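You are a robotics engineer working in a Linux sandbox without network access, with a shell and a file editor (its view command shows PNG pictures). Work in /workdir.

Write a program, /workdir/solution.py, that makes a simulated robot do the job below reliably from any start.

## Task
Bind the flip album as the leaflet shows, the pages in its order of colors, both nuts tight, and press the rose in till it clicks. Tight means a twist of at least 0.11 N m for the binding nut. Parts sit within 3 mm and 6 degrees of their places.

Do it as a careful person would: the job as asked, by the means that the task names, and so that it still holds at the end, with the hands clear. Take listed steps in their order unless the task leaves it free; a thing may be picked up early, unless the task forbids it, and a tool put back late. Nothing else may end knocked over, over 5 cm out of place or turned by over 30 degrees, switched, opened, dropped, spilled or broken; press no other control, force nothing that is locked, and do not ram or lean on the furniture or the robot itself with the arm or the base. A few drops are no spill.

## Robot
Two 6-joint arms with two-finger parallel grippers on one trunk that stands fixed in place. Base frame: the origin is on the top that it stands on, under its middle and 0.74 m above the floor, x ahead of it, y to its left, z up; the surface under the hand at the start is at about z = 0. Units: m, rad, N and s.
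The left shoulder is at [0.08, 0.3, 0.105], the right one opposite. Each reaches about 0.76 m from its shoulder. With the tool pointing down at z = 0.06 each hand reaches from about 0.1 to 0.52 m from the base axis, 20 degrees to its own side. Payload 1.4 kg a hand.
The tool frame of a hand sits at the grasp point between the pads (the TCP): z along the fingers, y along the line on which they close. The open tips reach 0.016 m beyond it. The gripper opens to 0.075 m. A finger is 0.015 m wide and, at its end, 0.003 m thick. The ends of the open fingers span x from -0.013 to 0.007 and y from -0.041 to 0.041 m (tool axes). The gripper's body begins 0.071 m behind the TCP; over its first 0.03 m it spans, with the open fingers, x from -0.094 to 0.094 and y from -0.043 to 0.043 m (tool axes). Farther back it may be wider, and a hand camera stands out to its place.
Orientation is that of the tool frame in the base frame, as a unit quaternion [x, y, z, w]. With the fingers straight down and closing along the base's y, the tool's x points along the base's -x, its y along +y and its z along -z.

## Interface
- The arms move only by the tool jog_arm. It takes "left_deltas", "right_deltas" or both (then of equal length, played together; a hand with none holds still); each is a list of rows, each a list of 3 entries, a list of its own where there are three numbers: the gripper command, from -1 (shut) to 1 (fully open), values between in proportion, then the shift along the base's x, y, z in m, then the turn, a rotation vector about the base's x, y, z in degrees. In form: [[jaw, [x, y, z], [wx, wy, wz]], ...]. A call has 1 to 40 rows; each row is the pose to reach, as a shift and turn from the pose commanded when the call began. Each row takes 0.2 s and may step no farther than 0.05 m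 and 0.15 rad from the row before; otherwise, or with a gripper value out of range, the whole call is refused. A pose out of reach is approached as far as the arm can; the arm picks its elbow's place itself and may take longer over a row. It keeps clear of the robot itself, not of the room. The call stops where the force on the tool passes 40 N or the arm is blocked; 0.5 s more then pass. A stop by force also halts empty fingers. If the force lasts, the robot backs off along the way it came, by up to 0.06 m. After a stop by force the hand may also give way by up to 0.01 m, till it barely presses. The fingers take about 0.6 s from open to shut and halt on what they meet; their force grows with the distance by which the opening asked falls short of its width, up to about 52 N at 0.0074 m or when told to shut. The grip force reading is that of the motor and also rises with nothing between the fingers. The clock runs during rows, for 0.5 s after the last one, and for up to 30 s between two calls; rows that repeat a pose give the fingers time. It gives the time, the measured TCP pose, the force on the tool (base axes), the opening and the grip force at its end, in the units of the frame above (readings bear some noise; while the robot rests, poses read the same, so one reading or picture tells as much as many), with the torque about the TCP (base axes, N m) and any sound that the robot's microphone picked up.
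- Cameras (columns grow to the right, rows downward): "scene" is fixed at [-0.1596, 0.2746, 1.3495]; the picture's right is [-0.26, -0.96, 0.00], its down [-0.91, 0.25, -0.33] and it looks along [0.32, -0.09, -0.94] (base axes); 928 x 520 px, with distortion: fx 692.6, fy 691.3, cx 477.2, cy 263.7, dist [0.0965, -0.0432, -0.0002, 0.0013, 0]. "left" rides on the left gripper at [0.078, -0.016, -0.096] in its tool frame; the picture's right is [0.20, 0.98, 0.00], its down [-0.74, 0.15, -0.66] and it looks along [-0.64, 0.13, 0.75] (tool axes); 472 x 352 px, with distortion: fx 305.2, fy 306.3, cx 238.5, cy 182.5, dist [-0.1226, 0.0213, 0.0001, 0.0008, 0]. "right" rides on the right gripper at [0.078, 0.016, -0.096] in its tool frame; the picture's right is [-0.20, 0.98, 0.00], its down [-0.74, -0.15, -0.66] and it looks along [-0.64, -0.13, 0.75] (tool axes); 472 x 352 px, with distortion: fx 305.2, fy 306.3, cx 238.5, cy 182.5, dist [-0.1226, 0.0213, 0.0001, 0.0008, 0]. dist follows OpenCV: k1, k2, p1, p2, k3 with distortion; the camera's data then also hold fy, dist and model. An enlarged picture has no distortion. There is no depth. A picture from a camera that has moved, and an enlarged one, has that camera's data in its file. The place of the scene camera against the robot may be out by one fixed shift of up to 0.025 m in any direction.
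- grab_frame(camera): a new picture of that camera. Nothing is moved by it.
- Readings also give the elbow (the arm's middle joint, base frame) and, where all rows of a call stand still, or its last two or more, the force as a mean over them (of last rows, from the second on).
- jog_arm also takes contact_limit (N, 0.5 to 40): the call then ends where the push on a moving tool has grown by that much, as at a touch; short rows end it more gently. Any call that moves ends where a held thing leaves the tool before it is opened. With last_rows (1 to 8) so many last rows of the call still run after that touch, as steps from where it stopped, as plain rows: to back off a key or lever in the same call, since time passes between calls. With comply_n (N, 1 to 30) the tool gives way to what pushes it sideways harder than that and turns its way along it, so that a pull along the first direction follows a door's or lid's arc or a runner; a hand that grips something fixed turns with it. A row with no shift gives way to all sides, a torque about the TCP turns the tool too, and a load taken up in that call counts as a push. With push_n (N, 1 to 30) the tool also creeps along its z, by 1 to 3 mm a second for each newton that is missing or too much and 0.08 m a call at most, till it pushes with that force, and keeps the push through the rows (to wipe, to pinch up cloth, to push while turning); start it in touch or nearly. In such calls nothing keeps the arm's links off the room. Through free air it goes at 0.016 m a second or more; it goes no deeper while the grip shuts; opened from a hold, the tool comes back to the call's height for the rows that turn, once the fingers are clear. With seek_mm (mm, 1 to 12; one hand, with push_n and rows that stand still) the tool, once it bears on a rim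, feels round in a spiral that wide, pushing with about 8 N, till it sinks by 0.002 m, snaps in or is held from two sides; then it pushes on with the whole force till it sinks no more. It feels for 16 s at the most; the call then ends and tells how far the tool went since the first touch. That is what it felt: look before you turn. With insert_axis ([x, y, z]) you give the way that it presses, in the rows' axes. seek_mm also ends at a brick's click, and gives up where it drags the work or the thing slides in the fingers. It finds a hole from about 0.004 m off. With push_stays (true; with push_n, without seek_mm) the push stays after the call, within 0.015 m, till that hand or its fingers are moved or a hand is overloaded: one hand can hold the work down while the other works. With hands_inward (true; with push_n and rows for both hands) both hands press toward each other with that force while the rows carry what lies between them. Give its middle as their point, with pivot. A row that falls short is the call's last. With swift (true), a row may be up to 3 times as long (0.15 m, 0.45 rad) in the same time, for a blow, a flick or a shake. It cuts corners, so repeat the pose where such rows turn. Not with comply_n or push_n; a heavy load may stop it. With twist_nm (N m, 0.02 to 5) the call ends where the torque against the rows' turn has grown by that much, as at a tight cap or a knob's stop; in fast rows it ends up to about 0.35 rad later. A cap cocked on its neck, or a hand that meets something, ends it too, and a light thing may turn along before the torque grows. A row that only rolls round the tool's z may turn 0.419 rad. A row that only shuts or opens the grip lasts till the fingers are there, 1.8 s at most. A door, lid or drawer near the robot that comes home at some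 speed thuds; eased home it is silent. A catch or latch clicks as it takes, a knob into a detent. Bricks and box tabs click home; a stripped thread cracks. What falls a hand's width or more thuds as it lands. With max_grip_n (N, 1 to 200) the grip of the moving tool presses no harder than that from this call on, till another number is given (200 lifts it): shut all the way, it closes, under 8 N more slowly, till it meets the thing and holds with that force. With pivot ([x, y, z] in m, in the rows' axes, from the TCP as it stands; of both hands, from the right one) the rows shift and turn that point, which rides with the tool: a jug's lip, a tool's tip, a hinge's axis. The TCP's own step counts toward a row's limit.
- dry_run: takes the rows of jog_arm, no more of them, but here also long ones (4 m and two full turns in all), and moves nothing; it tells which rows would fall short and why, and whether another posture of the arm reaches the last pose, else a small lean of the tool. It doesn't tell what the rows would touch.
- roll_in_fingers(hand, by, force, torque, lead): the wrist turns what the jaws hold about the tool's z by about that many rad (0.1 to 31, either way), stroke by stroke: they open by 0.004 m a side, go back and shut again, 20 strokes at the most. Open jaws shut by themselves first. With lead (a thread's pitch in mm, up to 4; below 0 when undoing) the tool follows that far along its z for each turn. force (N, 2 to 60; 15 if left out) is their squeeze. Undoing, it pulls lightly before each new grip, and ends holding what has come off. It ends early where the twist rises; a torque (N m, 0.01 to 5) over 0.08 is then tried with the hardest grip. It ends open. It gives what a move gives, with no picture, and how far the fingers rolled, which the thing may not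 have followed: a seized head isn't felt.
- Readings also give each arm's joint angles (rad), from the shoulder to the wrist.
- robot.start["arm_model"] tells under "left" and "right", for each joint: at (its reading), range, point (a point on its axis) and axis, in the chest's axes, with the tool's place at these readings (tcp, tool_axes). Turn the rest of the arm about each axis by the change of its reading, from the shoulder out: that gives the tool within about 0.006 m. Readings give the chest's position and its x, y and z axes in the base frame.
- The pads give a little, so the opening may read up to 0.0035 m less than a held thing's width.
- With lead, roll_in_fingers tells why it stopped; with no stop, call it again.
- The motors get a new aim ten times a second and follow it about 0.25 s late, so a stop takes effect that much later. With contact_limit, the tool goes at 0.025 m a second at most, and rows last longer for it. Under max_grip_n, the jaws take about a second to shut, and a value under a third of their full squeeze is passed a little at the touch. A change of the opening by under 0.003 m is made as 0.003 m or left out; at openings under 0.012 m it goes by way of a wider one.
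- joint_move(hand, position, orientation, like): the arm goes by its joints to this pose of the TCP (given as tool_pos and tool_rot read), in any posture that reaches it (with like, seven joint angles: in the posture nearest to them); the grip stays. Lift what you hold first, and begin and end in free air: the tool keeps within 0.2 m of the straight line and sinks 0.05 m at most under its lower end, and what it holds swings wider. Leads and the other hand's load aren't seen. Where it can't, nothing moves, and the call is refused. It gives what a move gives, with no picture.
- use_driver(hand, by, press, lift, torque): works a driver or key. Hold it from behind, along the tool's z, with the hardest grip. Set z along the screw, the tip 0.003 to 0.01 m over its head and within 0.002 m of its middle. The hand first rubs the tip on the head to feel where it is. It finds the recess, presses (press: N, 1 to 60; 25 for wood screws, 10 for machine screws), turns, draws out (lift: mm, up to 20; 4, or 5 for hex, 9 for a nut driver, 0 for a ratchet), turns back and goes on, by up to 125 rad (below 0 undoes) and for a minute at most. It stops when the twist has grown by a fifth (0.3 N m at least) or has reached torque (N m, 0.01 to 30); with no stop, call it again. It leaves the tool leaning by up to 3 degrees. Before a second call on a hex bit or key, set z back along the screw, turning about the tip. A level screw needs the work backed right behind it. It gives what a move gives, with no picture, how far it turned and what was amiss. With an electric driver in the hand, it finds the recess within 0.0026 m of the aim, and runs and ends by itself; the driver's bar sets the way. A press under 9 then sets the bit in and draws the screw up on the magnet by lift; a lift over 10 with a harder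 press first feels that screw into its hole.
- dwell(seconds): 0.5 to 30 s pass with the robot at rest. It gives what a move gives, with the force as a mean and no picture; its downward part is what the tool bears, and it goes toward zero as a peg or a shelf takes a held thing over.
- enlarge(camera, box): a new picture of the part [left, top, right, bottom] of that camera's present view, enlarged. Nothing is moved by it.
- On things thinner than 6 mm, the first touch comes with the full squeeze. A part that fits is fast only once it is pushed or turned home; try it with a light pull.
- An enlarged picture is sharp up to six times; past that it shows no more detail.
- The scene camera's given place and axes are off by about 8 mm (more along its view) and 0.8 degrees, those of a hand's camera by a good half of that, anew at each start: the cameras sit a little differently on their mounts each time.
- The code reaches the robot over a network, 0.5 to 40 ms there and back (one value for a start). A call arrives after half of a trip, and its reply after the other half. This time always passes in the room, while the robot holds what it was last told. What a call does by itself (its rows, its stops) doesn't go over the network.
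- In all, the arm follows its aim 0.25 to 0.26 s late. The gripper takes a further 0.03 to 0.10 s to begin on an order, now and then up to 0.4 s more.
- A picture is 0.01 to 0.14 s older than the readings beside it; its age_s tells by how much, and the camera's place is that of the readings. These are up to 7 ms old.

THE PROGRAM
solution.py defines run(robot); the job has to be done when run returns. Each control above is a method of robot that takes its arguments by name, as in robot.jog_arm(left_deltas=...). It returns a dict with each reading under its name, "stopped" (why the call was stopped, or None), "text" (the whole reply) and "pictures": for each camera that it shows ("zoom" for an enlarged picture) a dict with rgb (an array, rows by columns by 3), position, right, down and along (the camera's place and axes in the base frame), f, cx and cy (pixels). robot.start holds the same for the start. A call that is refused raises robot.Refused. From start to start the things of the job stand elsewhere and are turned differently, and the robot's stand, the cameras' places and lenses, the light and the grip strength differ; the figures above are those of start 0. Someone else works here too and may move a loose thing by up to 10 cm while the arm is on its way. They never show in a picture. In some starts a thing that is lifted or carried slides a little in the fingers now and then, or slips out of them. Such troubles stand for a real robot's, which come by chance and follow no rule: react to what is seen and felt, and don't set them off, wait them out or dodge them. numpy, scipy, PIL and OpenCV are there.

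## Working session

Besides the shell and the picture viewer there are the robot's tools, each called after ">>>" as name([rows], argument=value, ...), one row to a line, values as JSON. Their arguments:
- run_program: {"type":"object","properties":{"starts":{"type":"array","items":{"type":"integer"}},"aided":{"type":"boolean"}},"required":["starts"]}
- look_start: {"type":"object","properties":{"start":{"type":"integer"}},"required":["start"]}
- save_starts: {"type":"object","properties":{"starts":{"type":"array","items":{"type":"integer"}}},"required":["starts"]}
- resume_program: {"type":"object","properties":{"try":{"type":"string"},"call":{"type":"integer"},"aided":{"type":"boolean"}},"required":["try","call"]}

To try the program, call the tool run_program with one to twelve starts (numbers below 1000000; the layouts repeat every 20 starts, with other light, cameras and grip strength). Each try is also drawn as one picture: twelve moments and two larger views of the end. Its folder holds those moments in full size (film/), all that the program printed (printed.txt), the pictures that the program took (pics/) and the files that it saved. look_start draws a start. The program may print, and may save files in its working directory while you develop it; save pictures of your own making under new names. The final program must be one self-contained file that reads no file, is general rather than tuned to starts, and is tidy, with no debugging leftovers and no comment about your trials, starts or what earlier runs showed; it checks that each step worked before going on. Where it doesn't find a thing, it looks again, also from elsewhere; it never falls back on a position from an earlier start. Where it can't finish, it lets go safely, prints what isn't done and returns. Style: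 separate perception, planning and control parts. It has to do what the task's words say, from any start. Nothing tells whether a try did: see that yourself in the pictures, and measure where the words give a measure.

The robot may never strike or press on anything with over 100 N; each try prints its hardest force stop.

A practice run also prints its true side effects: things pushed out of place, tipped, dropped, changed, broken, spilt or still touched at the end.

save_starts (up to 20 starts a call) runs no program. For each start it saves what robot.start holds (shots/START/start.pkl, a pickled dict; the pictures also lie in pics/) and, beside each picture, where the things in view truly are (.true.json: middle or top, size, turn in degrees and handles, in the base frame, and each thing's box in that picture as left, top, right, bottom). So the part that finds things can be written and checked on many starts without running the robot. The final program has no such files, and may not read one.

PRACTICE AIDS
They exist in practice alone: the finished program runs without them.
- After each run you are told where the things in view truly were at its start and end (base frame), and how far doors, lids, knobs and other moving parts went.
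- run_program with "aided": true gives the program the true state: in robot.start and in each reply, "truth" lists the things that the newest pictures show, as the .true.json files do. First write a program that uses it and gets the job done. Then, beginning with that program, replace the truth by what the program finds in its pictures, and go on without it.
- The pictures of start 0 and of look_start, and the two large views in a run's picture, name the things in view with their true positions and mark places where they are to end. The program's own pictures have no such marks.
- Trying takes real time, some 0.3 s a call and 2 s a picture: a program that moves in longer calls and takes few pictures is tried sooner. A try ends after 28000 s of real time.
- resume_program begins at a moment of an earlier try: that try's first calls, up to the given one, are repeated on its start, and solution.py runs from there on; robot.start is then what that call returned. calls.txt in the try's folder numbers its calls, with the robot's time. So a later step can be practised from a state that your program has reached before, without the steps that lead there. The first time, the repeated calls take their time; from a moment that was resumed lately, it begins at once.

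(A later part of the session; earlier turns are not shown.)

>>> run_program(starts=[170,171,172,173,174,175,176,177,178,179,180,181], aided=true)

```text
start 170: the program ran to its end; ended at 1059 s after 942 calls; force stops 0; side effects: none; picture: runs/060_start170/film.png
truly, at the start (base frame, m): back cover middle [0.18, 0.143, 0.032], turned 148.0 degrees; spacer strip middle [0.435, 0.256, 0.017], turned 0.0 degrees; album page middle [0.34, -0.019, 0.019], turned -90.0 degrees; spacer strip middle [0.435, 0.213, 0.017], turned 0.0 degrees; album page middle [0.254, 0.351, 0.019], turned -90.0 degrees; spacer strip middle [0.435, 0.17, 0.017], turned 0.0 degrees; album page middle [0.426, -0.019, 0.019], turned -90.0 degrees; spacer strip middle [0.435, 0.127, 0.017], turned 0.0 degrees; album page middle [0.426, 0.351, 0.019], turned -90.0 degrees; spacer strip middle [0.435, 0.084, 0.017], turned 0.0 degrees; album page middle [0.254, -0.019, 0.017], turned -90.0 degrees; front cover middle [0.34, 0.355, 0.017], turned -90.0 degrees; binding nut middle [0.205, -0.211, 0.015], turned -21.0 degrees; binding nut middle [0.141, -0.092, 0.009], turned -31.0 degrees; paper rose middle [0.224, 0.481, 0.016], turned -125.0 degrees; page rest middle [0.34, 0.355, 0.011], turned -90.0 degrees
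truly, at the end (base frame, m): back cover middle [0.267, 0.175, 0.033], turned -120.0 degrees; album page middle [0.265, 0.172, 0.018], turned -120.0 degrees; album page middle [0.266, 0.171, 0.025], turned -120.0 degrees; spacer strip middle [0.284, 0.165, 0.026], turned 60.0 degrees; album page middle [0.248, 0.173, 0.031], turned -118.0 degrees; album page middle [0.247, 0.173, 0.038], turned -118.0 degrees; spacer strip middle [0.269, 0.167, 0.04], turned 62.0 degrees; album page middle [0.122, 0.072, 0.002], turned -89.0 degrees; front cover middle [0.34, 0.355, 0.017], turned -90.0 degrees; binding nut middle [0.205, -0.211, 0.015], turned -21.0 degrees; binding nut middle [0.141, -0.092, 0.009], turned -31.0 degrees; paper rose middle [0.224, 0.481, 0.016], turned -125.0 degrees; page rest middle [0.34, 0.355, 0.011], turned -90.0 degrees; spacer rest middle [0.435, 0.17, 0.011], turned -90.0 degrees; project board middle [0.475, 0.17, 0.003], turned -90.0 degrees; rose holder middle [0.3, 0.485, 0.013], turned -90.0 degrees
or
    self.find_album()
    ~~~~~~~~~~~~~~~^^
  File "solution.py", line 2144, in find_album
    self.lookout.locate(self.album)
    ~~~~~~~~~~~~~~~~~~~^^^^^^^^^^^^
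  File "solution.py", line 1813, in locate
    raise Unfinished(f"cannot find the {thing.name}")
sol.Unfinished: cannot find the back

start 171: the program ran to its end; ended at 861 s after 779 calls; force stops 0; side effects: none; picture: runs/060_start171/film.png
truly, at the start (base frame, m): back cover middle [0.176, 0.191, 0.031], turned -28.0 degrees; spacer strip middle [0.446, 0.251, 0.017], turned -1.0 degrees; album page middle [0.345, -0.021, 0.019], turned -91.0 degrees; spacer strip middle [0.445, 0.208, 0.017], turned -1.0 degrees; album page middle [0.268, 0.351, 0.019], turned -91.0 degrees; spacer strip middle [0.444, 0.165, 0.017], turned -1.0 degrees; album page middle [0.431, -0.023, 0.019], turned -91.0 degrees; spacer strip middle [0.443, 0.122, 0.017], turned -1.0 degrees; album page middle [0.44, 0.346, 0.019], turned -91.0 degrees; spacer strip middle [0.442, 0.079, 0.017], turned -1.0 degrees; album page middle [0.259, -0.019, 0.017], turned -91.0 degrees; front cover middle [0.354, 0.353, 0.017], turned -91.0 degrees; paper rose middle [0.218, 0.46, 0.016], turned -35.0 degrees; page rest middle [0.354, 0.353, 0.011], turned -91.0 degrees; spacer rest middle [0.444, 0.165, 0.011], turned -91.0 degrees; project board middle [0.484, 0.164, 0.003], turned -91.0 degrees
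truly, at the end (base frame, m): back cover middle [0.276, 0.173, 0.033], turned -121.0 degrees; album page middle [0.275, 0.169, 0.018], turned -121.0 degrees; album page middle [0.275, 0.169, 0.025], turned -121.0 degrees; album page middle [0.273, 0.17, 0.032], turned -121.0 degrees; spacer strip middle [0.293, 0.163, 0.033], turned 59.0 degrees; album page middle [0.297, 0.209, 0.052], turned -112.0 degrees; spacer strip middle [0.442, 0.079, 0.017], turned -1.0 degrees; album page middle [0.259, -0.019, 0.017], turned -91.0 degrees; front cover middle [0.354, 0.353, 0.017], turned -91.0 degrees; paper rose middle [0.218, 0.46, 0.016], turned -35.0 degrees; page rest middle [0.354, 0.353, 0.011], turned -91.0 degrees; spacer rest middle [0.444, 0.165, 0.011], turned -91.0 degrees; project board middle [0.484, 0.164, 0.003], turned -91.0 degrees; rose holder middle [0.317, 0.483, 0.013], turned -91.0 degrees; leaflet middle [0.665, 0.16, 0.139], turned -91.0 degrees; page rest middle [0.345, -0.017, 0.011], turned -91.0 degrees
^^^^^^^^^^^^^^^^^^^^^^^^^^^^^^^^^^^^^^^^^^^^^^^^^^^^^^^^^^^^^
  File "solution.py", line 2090, in bring
    self.lookout.locate(thing)
    ~~~~~~~~~~~~~~~~~~~^^^^^^^
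  File "solution.py", line 1813, in locate
    raise Unfinished(f"cannot find the {thing.name}")
sol.Unfinished: cannot find the blue

start 172: the program ran to its end; ended at 753 s after 659 calls; force stops 0; side effects: none; picture: runs/060_start172/film.png
truly, at the start (base frame, m): back cover middle [0.278, 0.164, 0.033], turned -72.0 degrees; spacer strip middle [0.443, 0.248, 0.017], turned -1.0 degrees; album page middle [0.342, -0.025, 0.019], turned -91.0 degrees; spacer strip middle [0.442, 0.205, 0.017], turned -1.0 degrees; album page middle [0.264, 0.347, 0.019], turned -91.0 degrees; spacer strip middle [0.441, 0.162, 0.017], turned -1.0 degrees; album page middle [0.428, -0.027, 0.019], turned -91.0 degrees; spacer strip middle [0.44, 0.119, 0.017], turned -1.0 degrees; album page middle [0.436, 0.343, 0.019], turned -91.0 degrees; spacer strip middle [0.439, 0.076, 0.017], turned -1.0 degrees; album page middle [0.256, -0.023, 0.017], turned -91.0 degrees; front cover middle [0.35, 0.349, 0.017], turned -91.0 degrees; paper rose middle [0.336, 0.432, 0.016], turned -133.0 degrees; page rest middle [0.35, 0.349, 0.011], turned -91.0 degrees; spacer rest middle [0.441, 0.162, 0.011], turned -91.0 degrees; project board middle [0.481, 0.161, 0.003], turned -91.0 degrees
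truly, at the end (base frame, m): back cover middle [0.113, 0.541, 0.027], turned 90.0 degrees; album page middle [0.113, 0.545, 0.019], turned 90.0 degrees; album page middle [0.113, 0.545, 0.026], turned 90.0 degrees; spacer strip middle [0.241, 0.187, 0.008], turned -123.0 degrees; album page middle [0.436, 0.343, 0.019], turned -91.0 degrees; spacer strip middle [0.439, 0.076, 0.017], turned -1.0 degrees; album page middle [0.256, -0.023, 0.017], turned -91.0 degrees; front cover middle [0.35, 0.349, 0.017], turned -91.0 degrees; paper rose middle [0.337, 0.432, 0.016], turned -133.0 degrees; page rest middle [0.35, 0.349, 0.011], turned -91.0 degrees; spacer rest middle [0.441, 0.162, 0.011], turned -91.0 degrees; project board middle [0.481, 0.161, 0.003], turned -91.0 degrees; rose holder middle [0.313, 0.48, 0.013], turned -91.0 degrees; leaflet middle [0.661, 0.157, 0.139], turned -91.0 degrees; page rest middle [0.342, -0.021, 0.011], turned -91.0 degrees; gingham middle [0.298, 0.714, 0.024], its own corners [[0.328, 0.811, 0.003], [0.226, 0.751, 0.001], [0.268, 0.774, 0.027], [0.417, 0.631, 0.001]], 22% lying open
move in (moves[::-1] if leans else moves)):
           ~~~~^^^^^^^
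  File "solution.py", line 2036, in shift
    spot = self.free_spot(arm, thing)
  File "solution.py", line 2030, in free_spot
    raise Unfinished(f"no room to set the {thing.name} down")
sol.Unfinished: no room to set the back down

start 173: the program ran to its end; ended at 1434 s after 1186 calls; force stops 2, the hardest at 40 N; side effects: none; picture: runs/060_start173/film.png
truly, at the start (base frame, m): back cover middle [0.282, 0.216, 0.033], turned 4.0 degrees; spacer strip middle [0.435, 0.256, 0.017], turned 0.0 degrees; spacer strip middle [0.435, 0.213, 0.017], turned 0.0 degrees; album page middle [0.254, 0.351, 0.019], turned -90.0 degrees; spacer strip middle [0.435, 0.17, 0.017], turned 0.0 degrees; album page middle [0.426, -0.019, 0.019], turned -90.0 degrees; spacer strip middle [0.435, 0.127, 0.017], turned 0.0 degrees; album page middle [0.426, 0.351, 0.019], turned -90.0 degrees; spacer strip middle [0.435, 0.084, 0.017], turned 0.0 degrees; album page middle [0.254, -0.019, 0.017], turned -90.0 degrees; front cover middle [0.34, 0.355, 0.017], turned -90.0 degrees; binding nut middle [0.231, -0.119, 0.015], turned -79.0 degrees; binding nut middle [0.249, -0.207, 0.015], turned 144.0 degrees; paper rose middle [0.274, 0.559, 0.016], turned -23.0 degrees; page rest middle [0.34, 0.355, 0.011], turned -90.0 degrees; spacer rest middle [0.435, 0.17, 0.011], turned -90.0 degrees
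truly, at the end (base frame, m): back cover middle [0.265, 0.179, 0.033], turned -121.0 degrees; spacer strip middle [0.282, 0.17, 0.012], turned 59.0 degrees; album page middle [0.263, 0.176, 0.018], turned -121.0 degrees; spacer strip middle [0.282, 0.169, 0.019], turned -121.0 degrees; album page middle [0.263, 0.176, 0.025], turned -121.0 degrees; spacer strip middle [0.282, 0.17, 0.034], turned 59.0 degrees; album page middle [0.426, -0.058, 0.019], turned -96.0 degrees; spacer strip middle [0.282, 0.17, 0.03], turned 59.0 degrees; album page middle [0.431, 0.375, 0.019], turned -121.0 degrees; spacer strip middle [0.282, 0.17, 0.026], turned -121.0 degrees; album page middle [0.294, 0.471, 0.019], turned 32.0 degrees; front cover middle [0.358, 0.42, 0.017], turned -118.0 degrees; binding nut middle [0.231, -0.119, 0.015], turned -79.0 degrees; binding nut middle [0.249, -0.207, 0.015], turned 144.0 degrees; paper rose middle [0.274, 0.559, 0.016], turned -23.0 degrees; spacer rest middle [0.435, 0.17, 0.011], turned -90.0 degrees
^^^^^^^^^^^^^^^^^^^^^^^^^^^^^^^^^^^^^^^^^^^^
  File "solution.py", line 2093, in bring
    self.rearrange(thing)
    ~~~~~~~~~~~~~~^^^^^^^
  File "solution.py", line 2083, in rearrange
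    raise Unfinished(f"no way to take hold of the {thing.name}")
sol.Unfinished: no way to take hold of the spacer

start 174: the program ran to its end; ended at 1236 s after 1027 calls; force stops 0; side effects: none; picture: runs/060_start174/film.png
truly, at the start (base frame, m): back cover middle [0.134, 0.131, 0.027], turned 106.0 degrees; spacer strip middle [0.435, 0.156, 0.017], turned 0.0 degrees; album page middle [0.34, -0.119, 0.019], turned -90.0 degrees; spacer strip middle [0.435, 0.113, 0.017], turned 0.0 degrees; album page middle [0.254, 0.251, 0.019], turned -90.0 degrees; spacer strip middle [0.435, 0.07, 0.017], turned 0.0 degrees; album page middle [0.426, -0.119, 0.019], turned -90.0 degrees; spacer strip middle [0.435, 0.027, 0.017], turned 0.0 degrees; album page middle [0.426, 0.251, 0.019], turned -90.0 degrees; spacer strip middle [0.435, -0.016, 0.017], turned 0.0 degrees; album page middle [0.254, -0.119, 0.017], turned -90.0 degrees; front cover middle [0.34, 0.255, 0.017], turned -90.0 degrees; binding nut middle [0.182, -0.182, 0.009], turned -157.0 degrees; binding nut middle [0.515, -0.34, 0.011], turned -168.0 degrees; paper rose middle [0.336, 0.399, 0.016], turned -123.0 degrees; page rest middle [0.34, 0.255, 0.011], turned -90.0 degrees
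truly, at the end (base frame, m): back cover middle [0.27, 0.077, 0.033], turned -138.0 degrees; spacer strip middle [0.284, 0.062, 0.012], turned 42.0 degrees; album page middle [0.268, 0.074, 0.017], turned -138.0 degrees; spacer strip middle [0.284, 0.062, 0.019], turned -138.0 degrees; album page middle [0.267, 0.074, 0.024], turned -137.0 degrees; album page middle [0.267, 0.075, 0.031], turned -138.0 degrees; spacer strip middle [0.284, 0.062, 0.033], turned -138.0 degrees; album page middle [0.268, 0.074, 0.038], turned -138.0 degrees; spacer strip middle [0.284, 0.063, 0.04], turned -138.0 degrees; album page middle [0.267, 0.074, 0.043], turned -137.0 degrees; front cover middle [0.27, 0.077, 0.047], turned -138.0 degrees; binding nut middle [0.317, 0.092, 0.063], turned -176.0 degrees; binding nut middle [0.25, 0.032, 0.063], turned -51.0 degrees; paper rose middle [0.234, 0.058, 0.055], turned 87.0 degrees; page rest middle [0.34, 0.255, 0.011], turned -90.0 degrees; rose holder middle [0.3, 0.385, 0.013], turned -90.0 degrees
DONE

start 175: the program ran to its end; ended at 928 s after 794 calls; force stops 0; side effects: none; picture: runs/060_start175/film.png
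truly, at the start (base frame, m): back cover middle [0.222, 0.134, 0.033], turned 149.0 degrees; spacer strip middle [0.39, 0.207, 0.017], turned 1.0 degrees; album page middle [0.299, -0.07, 0.019], turned -89.0 degrees; spacer strip middle [0.39, 0.164, 0.017], turned 1.0 degrees; album page middle [0.207, 0.299, 0.019], turned -89.0 degrees; spacer strip middle [0.391, 0.121, 0.017], turned 1.0 degrees; album page middle [0.385, -0.069, 0.019], turned -89.0 degrees; spacer strip middle [0.392, 0.078, 0.017], turned 1.0 degrees; album page middle [0.379, 0.301, 0.019], turned -89.0 degrees; spacer strip middle [0.392, 0.035, 0.017], turned 1.0 degrees; album page middle [0.213, -0.071, 0.017], turned -89.0 degrees; front cover middle [0.293, 0.304, 0.017], turned -89.0 degrees; binding nut middle [0.337, -0.177, 0.015], turned 13.0 degrees; binding nut middle [0.022, -0.109, 0.009], turned 41.0 degrees; paper rose middle [0.303, 0.418, 0.016], turned 142.0 degrees; page rest middle [0.293, 0.304, 0.011], turned -89.0 degrees
truly, at the end (base frame, m): back cover middle [0.255, 0.141, 0.033], turned -143.0 degrees; spacer strip middle [0.267, 0.125, 0.012], turned 37.0 degrees; album page middle [0.334, 0.221, 0.017], turned -160.0 degrees; spacer strip middle [0.343, 0.206, 0.023], turned 19.0 degrees; album page middle [0.322, 0.236, 0.019], turned -173.0 degrees; spacer strip middle [0.327, 0.222, 0.025], turned -173.0 degrees; album page middle [0.319, 0.245, 0.024], turned -176.0 degrees; spacer strip middle [0.325, 0.23, 0.03], turned -176.0 degrees; album page middle [0.308, 0.288, 0.019], turned -172.0 degrees; spacer strip middle [0.314, 0.274, 0.027], turned -172.0 degrees; album page middle [0.305, 0.303, 0.019], turned -177.0 degrees; front cover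 middle [0.199, 0.179, 0.008], turned -138.0 degrees; binding nut middle [0.337, -0.177, 0.015], turned 13.0 degrees; binding nut middle [0.022, -0.109, 0.009], turned 41.0 degrees; paper rose middle [0.303, 0.418, 0.016], turned 142.0 degrees; page rest middle [0.293, 0.306, 0.011], turned -89.0 degrees
hbours(thing, 35 * MM)):
               ~~~~~~~~~~^^^^^^^^^^^
  File "solution.py", line 2048, in shift
    self.lookout.locate(thing)
    ~~~~~~~~~~~~~~~~~~~^^^^^^^
  File "solution.py", line 1813, in locate
    raise Unfinished(f"cannot find the {thing.name}")
sol.Unfinished: cannot find the back

start 176: the program ran to its end; ended at 418 s after 390 calls; force stops 0; side effects: none; picture: runs/060_start176/film.png
truly, at the start (base frame, m): back cover middle [0.262, 0.189, 0.033], turned -143.0 degrees; spacer strip middle [0.435, 0.256, 0.017], turned 0.0 degrees; album page middle [0.34, -0.019, 0.019], turned -90.0 degrees; spacer strip middle [0.435, 0.213, 0.017], turned 0.0 degrees; album page middle [0.254, 0.351, 0.019], turned -90.0 degrees; spacer strip middle [0.435, 0.17, 0.017], turned 0.0 degrees; album page middle [0.426, -0.019, 0.019], turned -90.0 degrees; spacer strip middle [0.435, 0.127, 0.017], turned 0.0 degrees; album page middle [0.426, 0.351, 0.019], turned -90.0 degrees; spacer strip middle [0.435, 0.084, 0.017], turned 0.0 degrees; album page middle [0.254, -0.019, 0.017], turned -90.0 degrees; front cover middle [0.34, 0.355, 0.017], turned -90.0 degrees; binding nut middle [0.283, -0.182, 0.015], turned -130.0 degrees; binding nut middle [0.354, -0.193, 0.015], turned 125.0 degrees; paper rose middle [0.48, 0.43, 0.016], turned 75.0 degrees; page rest middle [0.34, 0.355, 0.011], turned -90.0 degrees
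truly, at the end (base frame, m): back cover middle [0.268, 0.186, 0.033], turned -136.0 degrees; spacer strip middle [0.282, 0.172, 0.012], turned -136.0 degrees; album page middle [0.232, 0.195, 0.015], turned -131.0 degrees; spacer strip middle [0.435, 0.212, 0.017], turned 0.0 degrees; album page middle [0.254, 0.351, 0.019], turned -90.0 degrees; spacer strip middle [0.435, 0.169, 0.017], turned 0.0 degrees; album page middle [0.426, -0.019, 0.019], turned -90.0 degrees; spacer strip middle [0.435, 0.126, 0.017], turned 0.0 degrees; album page middle [0.426, 0.351, 0.019], turned -90.0 degrees; spacer strip middle [0.435, 0.083, 0.017], turned 0.0 degrees; album page middle [0.254, -0.019, 0.017], turned -90.0 degrees; front cover middle [0.34, 0.355, 0.017], turned -90.0 degrees; binding nut middle [0.283, -0.182, 0.015], turned -130.0 degrees; binding nut middle [0.354, -0.193, 0.015], turned 125.0 degrees; paper rose middle [0.48, 0.43, 0.016], turned 75.0 degrees; page rest middle [0.34, 0.355, 0.011], turned -90.0 degrees
^^^^^^^^^^^^^^^^^^^^^^^^^^^^^^^^^^^^^^^^^^^^^^^^^^^^^^^^^^^^^
  File "solution.py", line 2090, in bring
    self.lookout.locate(thing)
    ~~~~~~~~~~~~~~~~~~~^^^^^^^
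  File "solution.py", line 1813, in locate
    raise Unfinished(f"cannot find the {thing.name}")
sol.Unfinished: cannot find the pink

start 177: the program ran to its end; ended at 2005 s after 1609 calls; force stops 0; side effects: none; picture: runs/060_start177/film.png
truly, at the start (base frame, m): back cover middle [0.252, 0.233, 0.033], turned 12.0 degrees; spacer strip middle [0.441, 0.311, 0.017], turned 1.0 degrees; album page middle [0.348, 0.035, 0.019], turned -89.0 degrees; spacer strip middle [0.441, 0.268, 0.017], turned 1.0 degrees; album page middle [0.259, 0.405, 0.019], turned -89.0 degrees; spacer strip middle [0.442, 0.225, 0.017], turned 1.0 degrees; album page middle [0.434, 0.036, 0.019], turned -89.0 degrees; spacer strip middle [0.442, 0.182, 0.017], turned 1.0 degrees; album page middle [0.431, 0.406, 0.019], turned -89.0 degrees; spacer strip middle [0.442, 0.139, 0.017], turned 1.0 degrees; album page middle [0.262, 0.035, 0.017], turned -89.0 degrees; front cover middle [0.345, 0.409, 0.017], turned -89.0 degrees; binding nut middle [0.423, -0.174, 0.009], turned 105.0 degrees; binding nut middle [0.241, -0.129, 0.015], turned -78.0 degrees; paper rose middle [0.239, 0.565, 0.016], turned -29.0 degrees; spacer rest middle [0.442, 0.225, 0.011], turned -89.0 degrees
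truly, at the end (base frame, m): back cover middle [0.281, 0.233, 0.033], turned -109.0 degrees; spacer strip middle [0.3, 0.226, 0.012], turned -110.0 degrees; album page middle [0.28, 0.229, 0.017], turned -109.0 degrees; spacer strip middle [0.3, 0.226, 0.019], turned 71.0 degrees; album page middle [0.28, 0.229, 0.024], turned -110.0 degrees; spacer strip middle [0.3, 0.227, 0.026], turned 70.0 degrees; album page middle [0.28, 0.229, 0.031], turned -110.0 degrees; spacer strip middle [0.3, 0.226, 0.033], turned -110.0 degrees; album page middle [0.28, 0.23, 0.038], turned -110.0 degrees; spacer strip middle [0.3, 0.226, 0.04], turned 71.0 degrees; album page middle [0.28, 0.23, 0.043], turned -110.0 degrees; front cover middle [0.281, 0.234, 0.047], turned -110.0 degrees; binding nut middle [0.285, 0.184, 0.062], turned 27.0 degrees; binding nut middle [0.315, 0.269, 0.063], turned -118.0 degrees; paper rose middle [0.258, 0.2, 0.055], turned -136.0 degrees; spacer rest middle [0.442, 0.225, 0.011], turned -89.0 degrees
DONE

start 178: the program ran to its end; ended at 477 s after 423 calls; force stops 0; side effects: none; picture: runs/060_start178/film.png
truly, at the start (base frame, m): back cover middle [0.193, 0.064, 0.033], turned -11.0 degrees; spacer strip middle [0.385, 0.206, 0.017], turned 0.0 degrees; album page middle [0.29, -0.069, 0.019], turned -90.0 degrees; spacer strip middle [0.385, 0.163, 0.017], turned 0.0 degrees; album page middle [0.204, 0.301, 0.019], turned -90.0 degrees; spacer strip middle [0.385, 0.12, 0.017], turned 0.0 degrees; album page middle [0.376, -0.069, 0.019], turned -90.0 degrees; spacer strip middle [0.385, 0.077, 0.017], turned 0.0 degrees; album page middle [0.376, 0.301, 0.019], turned -90.0 degrees; spacer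 strip middle [0.385, 0.034, 0.017], turned 0.0 degrees; album page middle [0.204, -0.069, 0.017], turned -90.0 degrees; front cover middle [0.29, 0.305, 0.017], turned -90.0 degrees; binding nut middle [0.088, -0.106, 0.009], turned -121.0 degrees; binding nut middle [0.402, -0.269, 0.015], turned -54.0 degrees; paper rose middle [0.144, 0.35, 0.016], turned 129.0 degrees; page rest middle [0.29, 0.305, 0.011], turned -90.0 degrees
truly, at the end (base frame, m): back cover middle [0.221, 0.125, 0.033], turned -136.0 degrees; spacer strip middle [0.234, 0.11, 0.012], turned 45.0 degrees; album page middle [0.237, 0.091, 0.034], turned -132.0 degrees; spacer strip middle [0.385, 0.163, 0.017], turned 0.0 degrees; album page middle [0.204, 0.301, 0.019], turned -90.0 degrees; spacer strip middle [0.385, 0.12, 0.017], turned 1.0 degrees; album page middle [0.376, -0.069, 0.019], turned -90.0 degrees; spacer strip middle [0.385, 0.077, 0.017], turned 0.0 degrees; album page middle [0.376, 0.301, 0.019], turned -90.0 degrees; spacer strip middle [0.385, 0.034, 0.017], turned 0.0 degrees; album page middle [0.204, -0.069, 0.017], turned -90.0 degrees; front cover middle [0.29, 0.305, 0.017], turned -90.0 degrees; binding nut middle [0.088, -0.106, 0.009], turned -121.0 degrees; binding nut middle [0.402, -0.269, 0.015], turned -54.0 degrees; paper rose middle [0.144, 0.35, 0.016], turned 129.0 degrees; page rest middle [0.29, 0.305, 0.011], turned -90.0 degrees
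^^^^^^^^^^^^^^^^^^^^^^^^^^^^^^^^^^^^^^^^^^^^^^^^^^^^^^^^^^^^^
  File "solution.py", line 2090, in bring
    self.lookout.locate(thing)
    ~~~~~~~~~~~~~~~~~~~^^^^^^^
  File "solution.py", line 1813, in locate
    raise Unfinished(f"cannot find the {thing.name}")
sol.Unfinished: cannot find the pink

start 179: the program ran to its end; ended at 1518 s after 1106 calls; force stops 1, the hardest at 43 N; side effects: none; picture: runs/060_start179/film.png
truly, at the start (base frame, m): back cover middle [0.259, 0.071, 0.033], turned -64.0 degrees; spacer strip middle [0.432, 0.158, 0.017], turned -1.0 degrees; album page middle [0.332, -0.115, 0.019], turned -91.0 degrees; spacer strip middle [0.431, 0.115, 0.017], turned -1.0 degrees; album page middle [0.252, 0.256, 0.019], turned -91.0 degrees; spacer strip middle [0.43, 0.072, 0.017], turned -1.0 degrees; album page middle [0.418, -0.116, 0.019], turned -91.0 degrees; spacer strip middle [0.43, 0.029, 0.017], turned -1.0 degrees; album page middle [0.424, 0.254, 0.019], turned -91.0 degrees; spacer strip middle [0.429, -0.014, 0.017], turned -1.0 degrees; album page middle [0.246, -0.114, 0.017], turned -91.0 degrees; front cover middle [0.338, 0.259, 0.017], turned -91.0 degrees; binding nut middle [0.376, -0.261, 0.015], turned 9.0 degrees; binding nut middle [0.213, -0.282, 0.015], turned 14.0 degrees; paper rose middle [0.214, 0.413, 0.016], turned -35.0 degrees; page rest middle [0.338, 0.259, 0.011], turned -91.0 degrees
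truly, at the end (base frame, m): back cover middle [0.283, 0.085, 0.033], turned -144.0 degrees; spacer strip middle [0.295, 0.068, 0.012], turned -144.0 degrees; album page middle [0.279, 0.082, 0.017], turned -144.0 degrees; spacer strip middle [0.295, 0.068, 0.019], turned 36.0 degrees; album page middle [0.279, 0.082, 0.024], turned -144.0 degrees; spacer strip middle [0.294, 0.068, 0.026], turned -144.0 degrees; album page middle [0.28, 0.082, 0.031], turned -144.0 degrees; spacer strip middle [0.294, 0.068, 0.033], turned -144.0 degrees; album page middle [0.279, 0.083, 0.038], turned -144.0 degrees; spacer strip middle [0.294, 0.069, 0.04], turned -144.0 degrees; album page middle [0.28, 0.083, 0.043], turned -144.0 degrees; front cover middle [0.282, 0.085, 0.047], turned -144.0 degrees; binding nut middle [0.258, 0.042, 0.063], turned -53.0 degrees; binding nut middle [0.331, 0.095, 0.063], turned -57.0 degrees; paper rose middle [0.244, 0.07, 0.055], turned 95.0 degrees; page rest middle [0.338, 0.259, 0.011], turned -91.0 degrees
DONE

start 180: the program ran to its end; ended at 1134 s after 1150 calls; force stops 0; side effects: none; picture: runs/060_start180/film.png
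truly, at the start (base frame, m): back cover middle [0.164, 0.191, 0.031], turned 152.0 degrees; spacer strip middle [0.435, 0.306, 0.017], turned 0.0 degrees; album page middle [0.34, 0.031, 0.019], turned -90.0 degrees; spacer strip middle [0.435, 0.263, 0.017], turned 0.0 degrees; album page middle [0.254, 0.401, 0.019], turned -90.0 degrees; spacer strip middle [0.435, 0.22, 0.017], turned 0.0 degrees; album page middle [0.426, 0.031, 0.019], turned -90.0 degrees; spacer strip middle [0.435, 0.177, 0.017], turned 0.0 degrees; album page middle [0.426, 0.401, 0.019], turned -90.0 degrees; spacer strip middle [0.435, 0.134, 0.017], turned 0.0 degrees; album page middle [0.254, 0.031, 0.017], turned -90.0 degrees; front cover middle [0.34, 0.405, 0.017], turned -90.0 degrees; binding nut middle [0.365, -0.126, 0.015], turned -45.0 degrees; binding nut middle [0.336, -0.183, 0.01], turned 19.0 degrees; paper rose middle [0.207, 0.57, 0.016], turned 97.0 degrees; spacer rest middle [0.435, 0.22, 0.011], turned -90.0 degrees
truly, at the end (base frame, m): back cover middle [0.273, 0.22, 0.033], turned -111.0 degrees; spacer strip middle [0.291, 0.213, 0.012], turned 69.0 degrees; album page middle [0.271, 0.217, 0.018], turned -111.0 degrees; spacer strip middle [0.291, 0.213, 0.019], turned -111.0 degrees; album page middle [0.271, 0.217, 0.025], turned -111.0 degrees; spacer strip middle [0.275, 0.239, 0.03], turned -84.0 degrees; album page middle [0.272, 0.217, 0.035], turned -111.0 degrees; spacer strip middle [0.292, 0.213, 0.037], turned -111.0 degrees; album page middle [0.272, 0.217, 0.042], turned -111.0 degrees; spacer strip middle [0.435, 0.134, 0.017], turned 0.0 degrees; album page middle [0.254, 0.031, 0.017], turned -90.0 degrees; front cover middle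 [0.34, 0.405, 0.017], turned -90.0 degrees; binding nut middle [0.365, -0.126, 0.015], turned -45.0 degrees; binding nut middle [0.336, -0.183, 0.01], turned 19.0 degrees; paper rose middle [0.207, 0.57, 0.016], turned 97.0 degrees; spacer rest middle [0.435, 0.22, 0.011], turned -90.0 degrees
, grip), is_done)
    ~~~~~~~~~~~~~~~~~~^^^^^^^^^^^^^^^^^^^^^^^^^^^^^^^^^^^^^^^^^^^^^^^^^^^^^^^^^^^^^^^^^^^^^^^^^^^^^^^^^^^^^^^^^^^^^^^^^^
  File "solution.py", line 2096, in bring
    raise Unfinished(f"the {thing.name} does not get to its place")
sol.Unfinished: the back does not get to its place

start 181: the program ran to its end; ended at 1312 s after 1169 calls; force stops 0; side effects: none; picture: runs/060_start181/film.png
truly, at the start (base frame, m): back cover middle [0.273, 0.188, 0.033], turned -81.0 degrees; spacer strip middle [0.435, 0.249, 0.017], turned -1.0 degrees; album page middle [0.335, -0.024, 0.019], turned -91.0 degrees; spacer strip middle [0.434, 0.206, 0.017], turned -1.0 degrees; album page middle [0.256, 0.347, 0.019], turned -91.0 degrees; spacer strip middle [0.433, 0.163, 0.017], turned -1.0 degrees; album page middle [0.421, -0.026, 0.019], turned -91.0 degrees; spacer strip middle [0.433, 0.12, 0.017], turned -1.0 degrees; album page middle [0.428, 0.344, 0.019], turned -91.0 degrees; spacer strip middle [0.432, 0.077, 0.017], turned -1.0 degrees; album page middle [0.249, -0.023, 0.017], turned -91.0 degrees; front cover middle [0.342, 0.35, 0.017], turned -91.0 degrees; binding nut middle [0.368, -0.17, 0.015], turned 46.0 degrees; binding nut middle [0.204, -0.192, 0.015], turned -62.0 degrees; paper rose middle [0.387, 0.513, 0.016], turned -135.0 degrees; page rest middle [0.342, 0.35, 0.011], turned -91.0 degrees
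truly, at the end (base frame, m): back cover middle [0.274, 0.166, 0.033], turned -122.0 degrees; spacer strip middle [0.291, 0.156, 0.012], turned 58.0 degrees; album page middle [0.273, 0.163, 0.017], turned -122.0 degrees; spacer strip middle [0.291, 0.155, 0.019], turned -122.0 degrees; album page middle [0.273, 0.163, 0.024], turned -122.0 degrees; spacer strip middle [0.292, 0.156, 0.026], turned -122.0 degrees; album page middle [0.273, 0.163, 0.031], turned -122.0 degrees; spacer strip middle [0.292, 0.155, 0.033], turned -122.0 degrees; album page middle [0.273, 0.163, 0.038], turned -122.0 degrees; spacer strip middle [0.291, 0.155, 0.04], turned -122.0 degrees; album page middle [0.273, 0.163, 0.043], turned -122.0 degrees; front cover middle [0.274, 0.166, 0.047], turned -122.0 degrees; binding nut middle [0.268, 0.117, 0.063], turned 29.0 degrees; binding nut middle [0.315, 0.194, 0.063], turned -82.0 degrees; paper rose middle [0.244, 0.138, 0.055], turned 58.0 degrees; page rest middle [0.342, 0.35, 0.011], turned -91.0 degrees
DONE
```

```bash
cd /workdir; ls; ls runs | tail -30; wc -l src/*; cat dev/lg.sh
```

```text
__pycache__
bak
dev
old
pics
runs
shots
solution.py
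src
start0
v
053_start129
054_start120
055_start127
056_start122
057_start120
058_start122
059_start144
059_start145
059_start146
059_start147
059_start148
059_start149
059_start152
059_start153
059_start155
059_start156
059_start157
059_start158
060_start170
060_start171
060_start172
060_start173
060_start174
060_start175
060_start176
060_start177
060_start178
060_start179
060_start180
060_start181
   128 src/a_geometry.py
   159 src/b_parts.py
   154 src/b_robot.py
   235 src/c_view.py
   140 src/d_boards.py
   147 src/d_turned.py
    63 src/e_calibration.py
   204 src/e_world.py
   264 src/f_plan.py
   185 src/g_control.py
   176 src/h_look.py
   243 src/i_handle.py
   139 src/j_place.py
    85 src/k_stack.py
    63 src/l_fit.py
   191 src/m_nuts.py
    47 src/y_job.py
     9 src/z_main.py
  2632 total
#!/bin/bash
# lg.sh RUN [from] [to] [width] : log without dry runs
d=/workdir/runs/$1; [ -d $d ] || d=$(ls -d /workdir/runs/$1* | head -1)
grep -v ' dry \|^ \|None {.hardest press' $d/log.txt | awk -v a=${2:-0} -v b=${3:-999999} '{c=substr($1,2)+0; if(c>=a&&c<=b)print}' | cut -c1-${4:-150}
```

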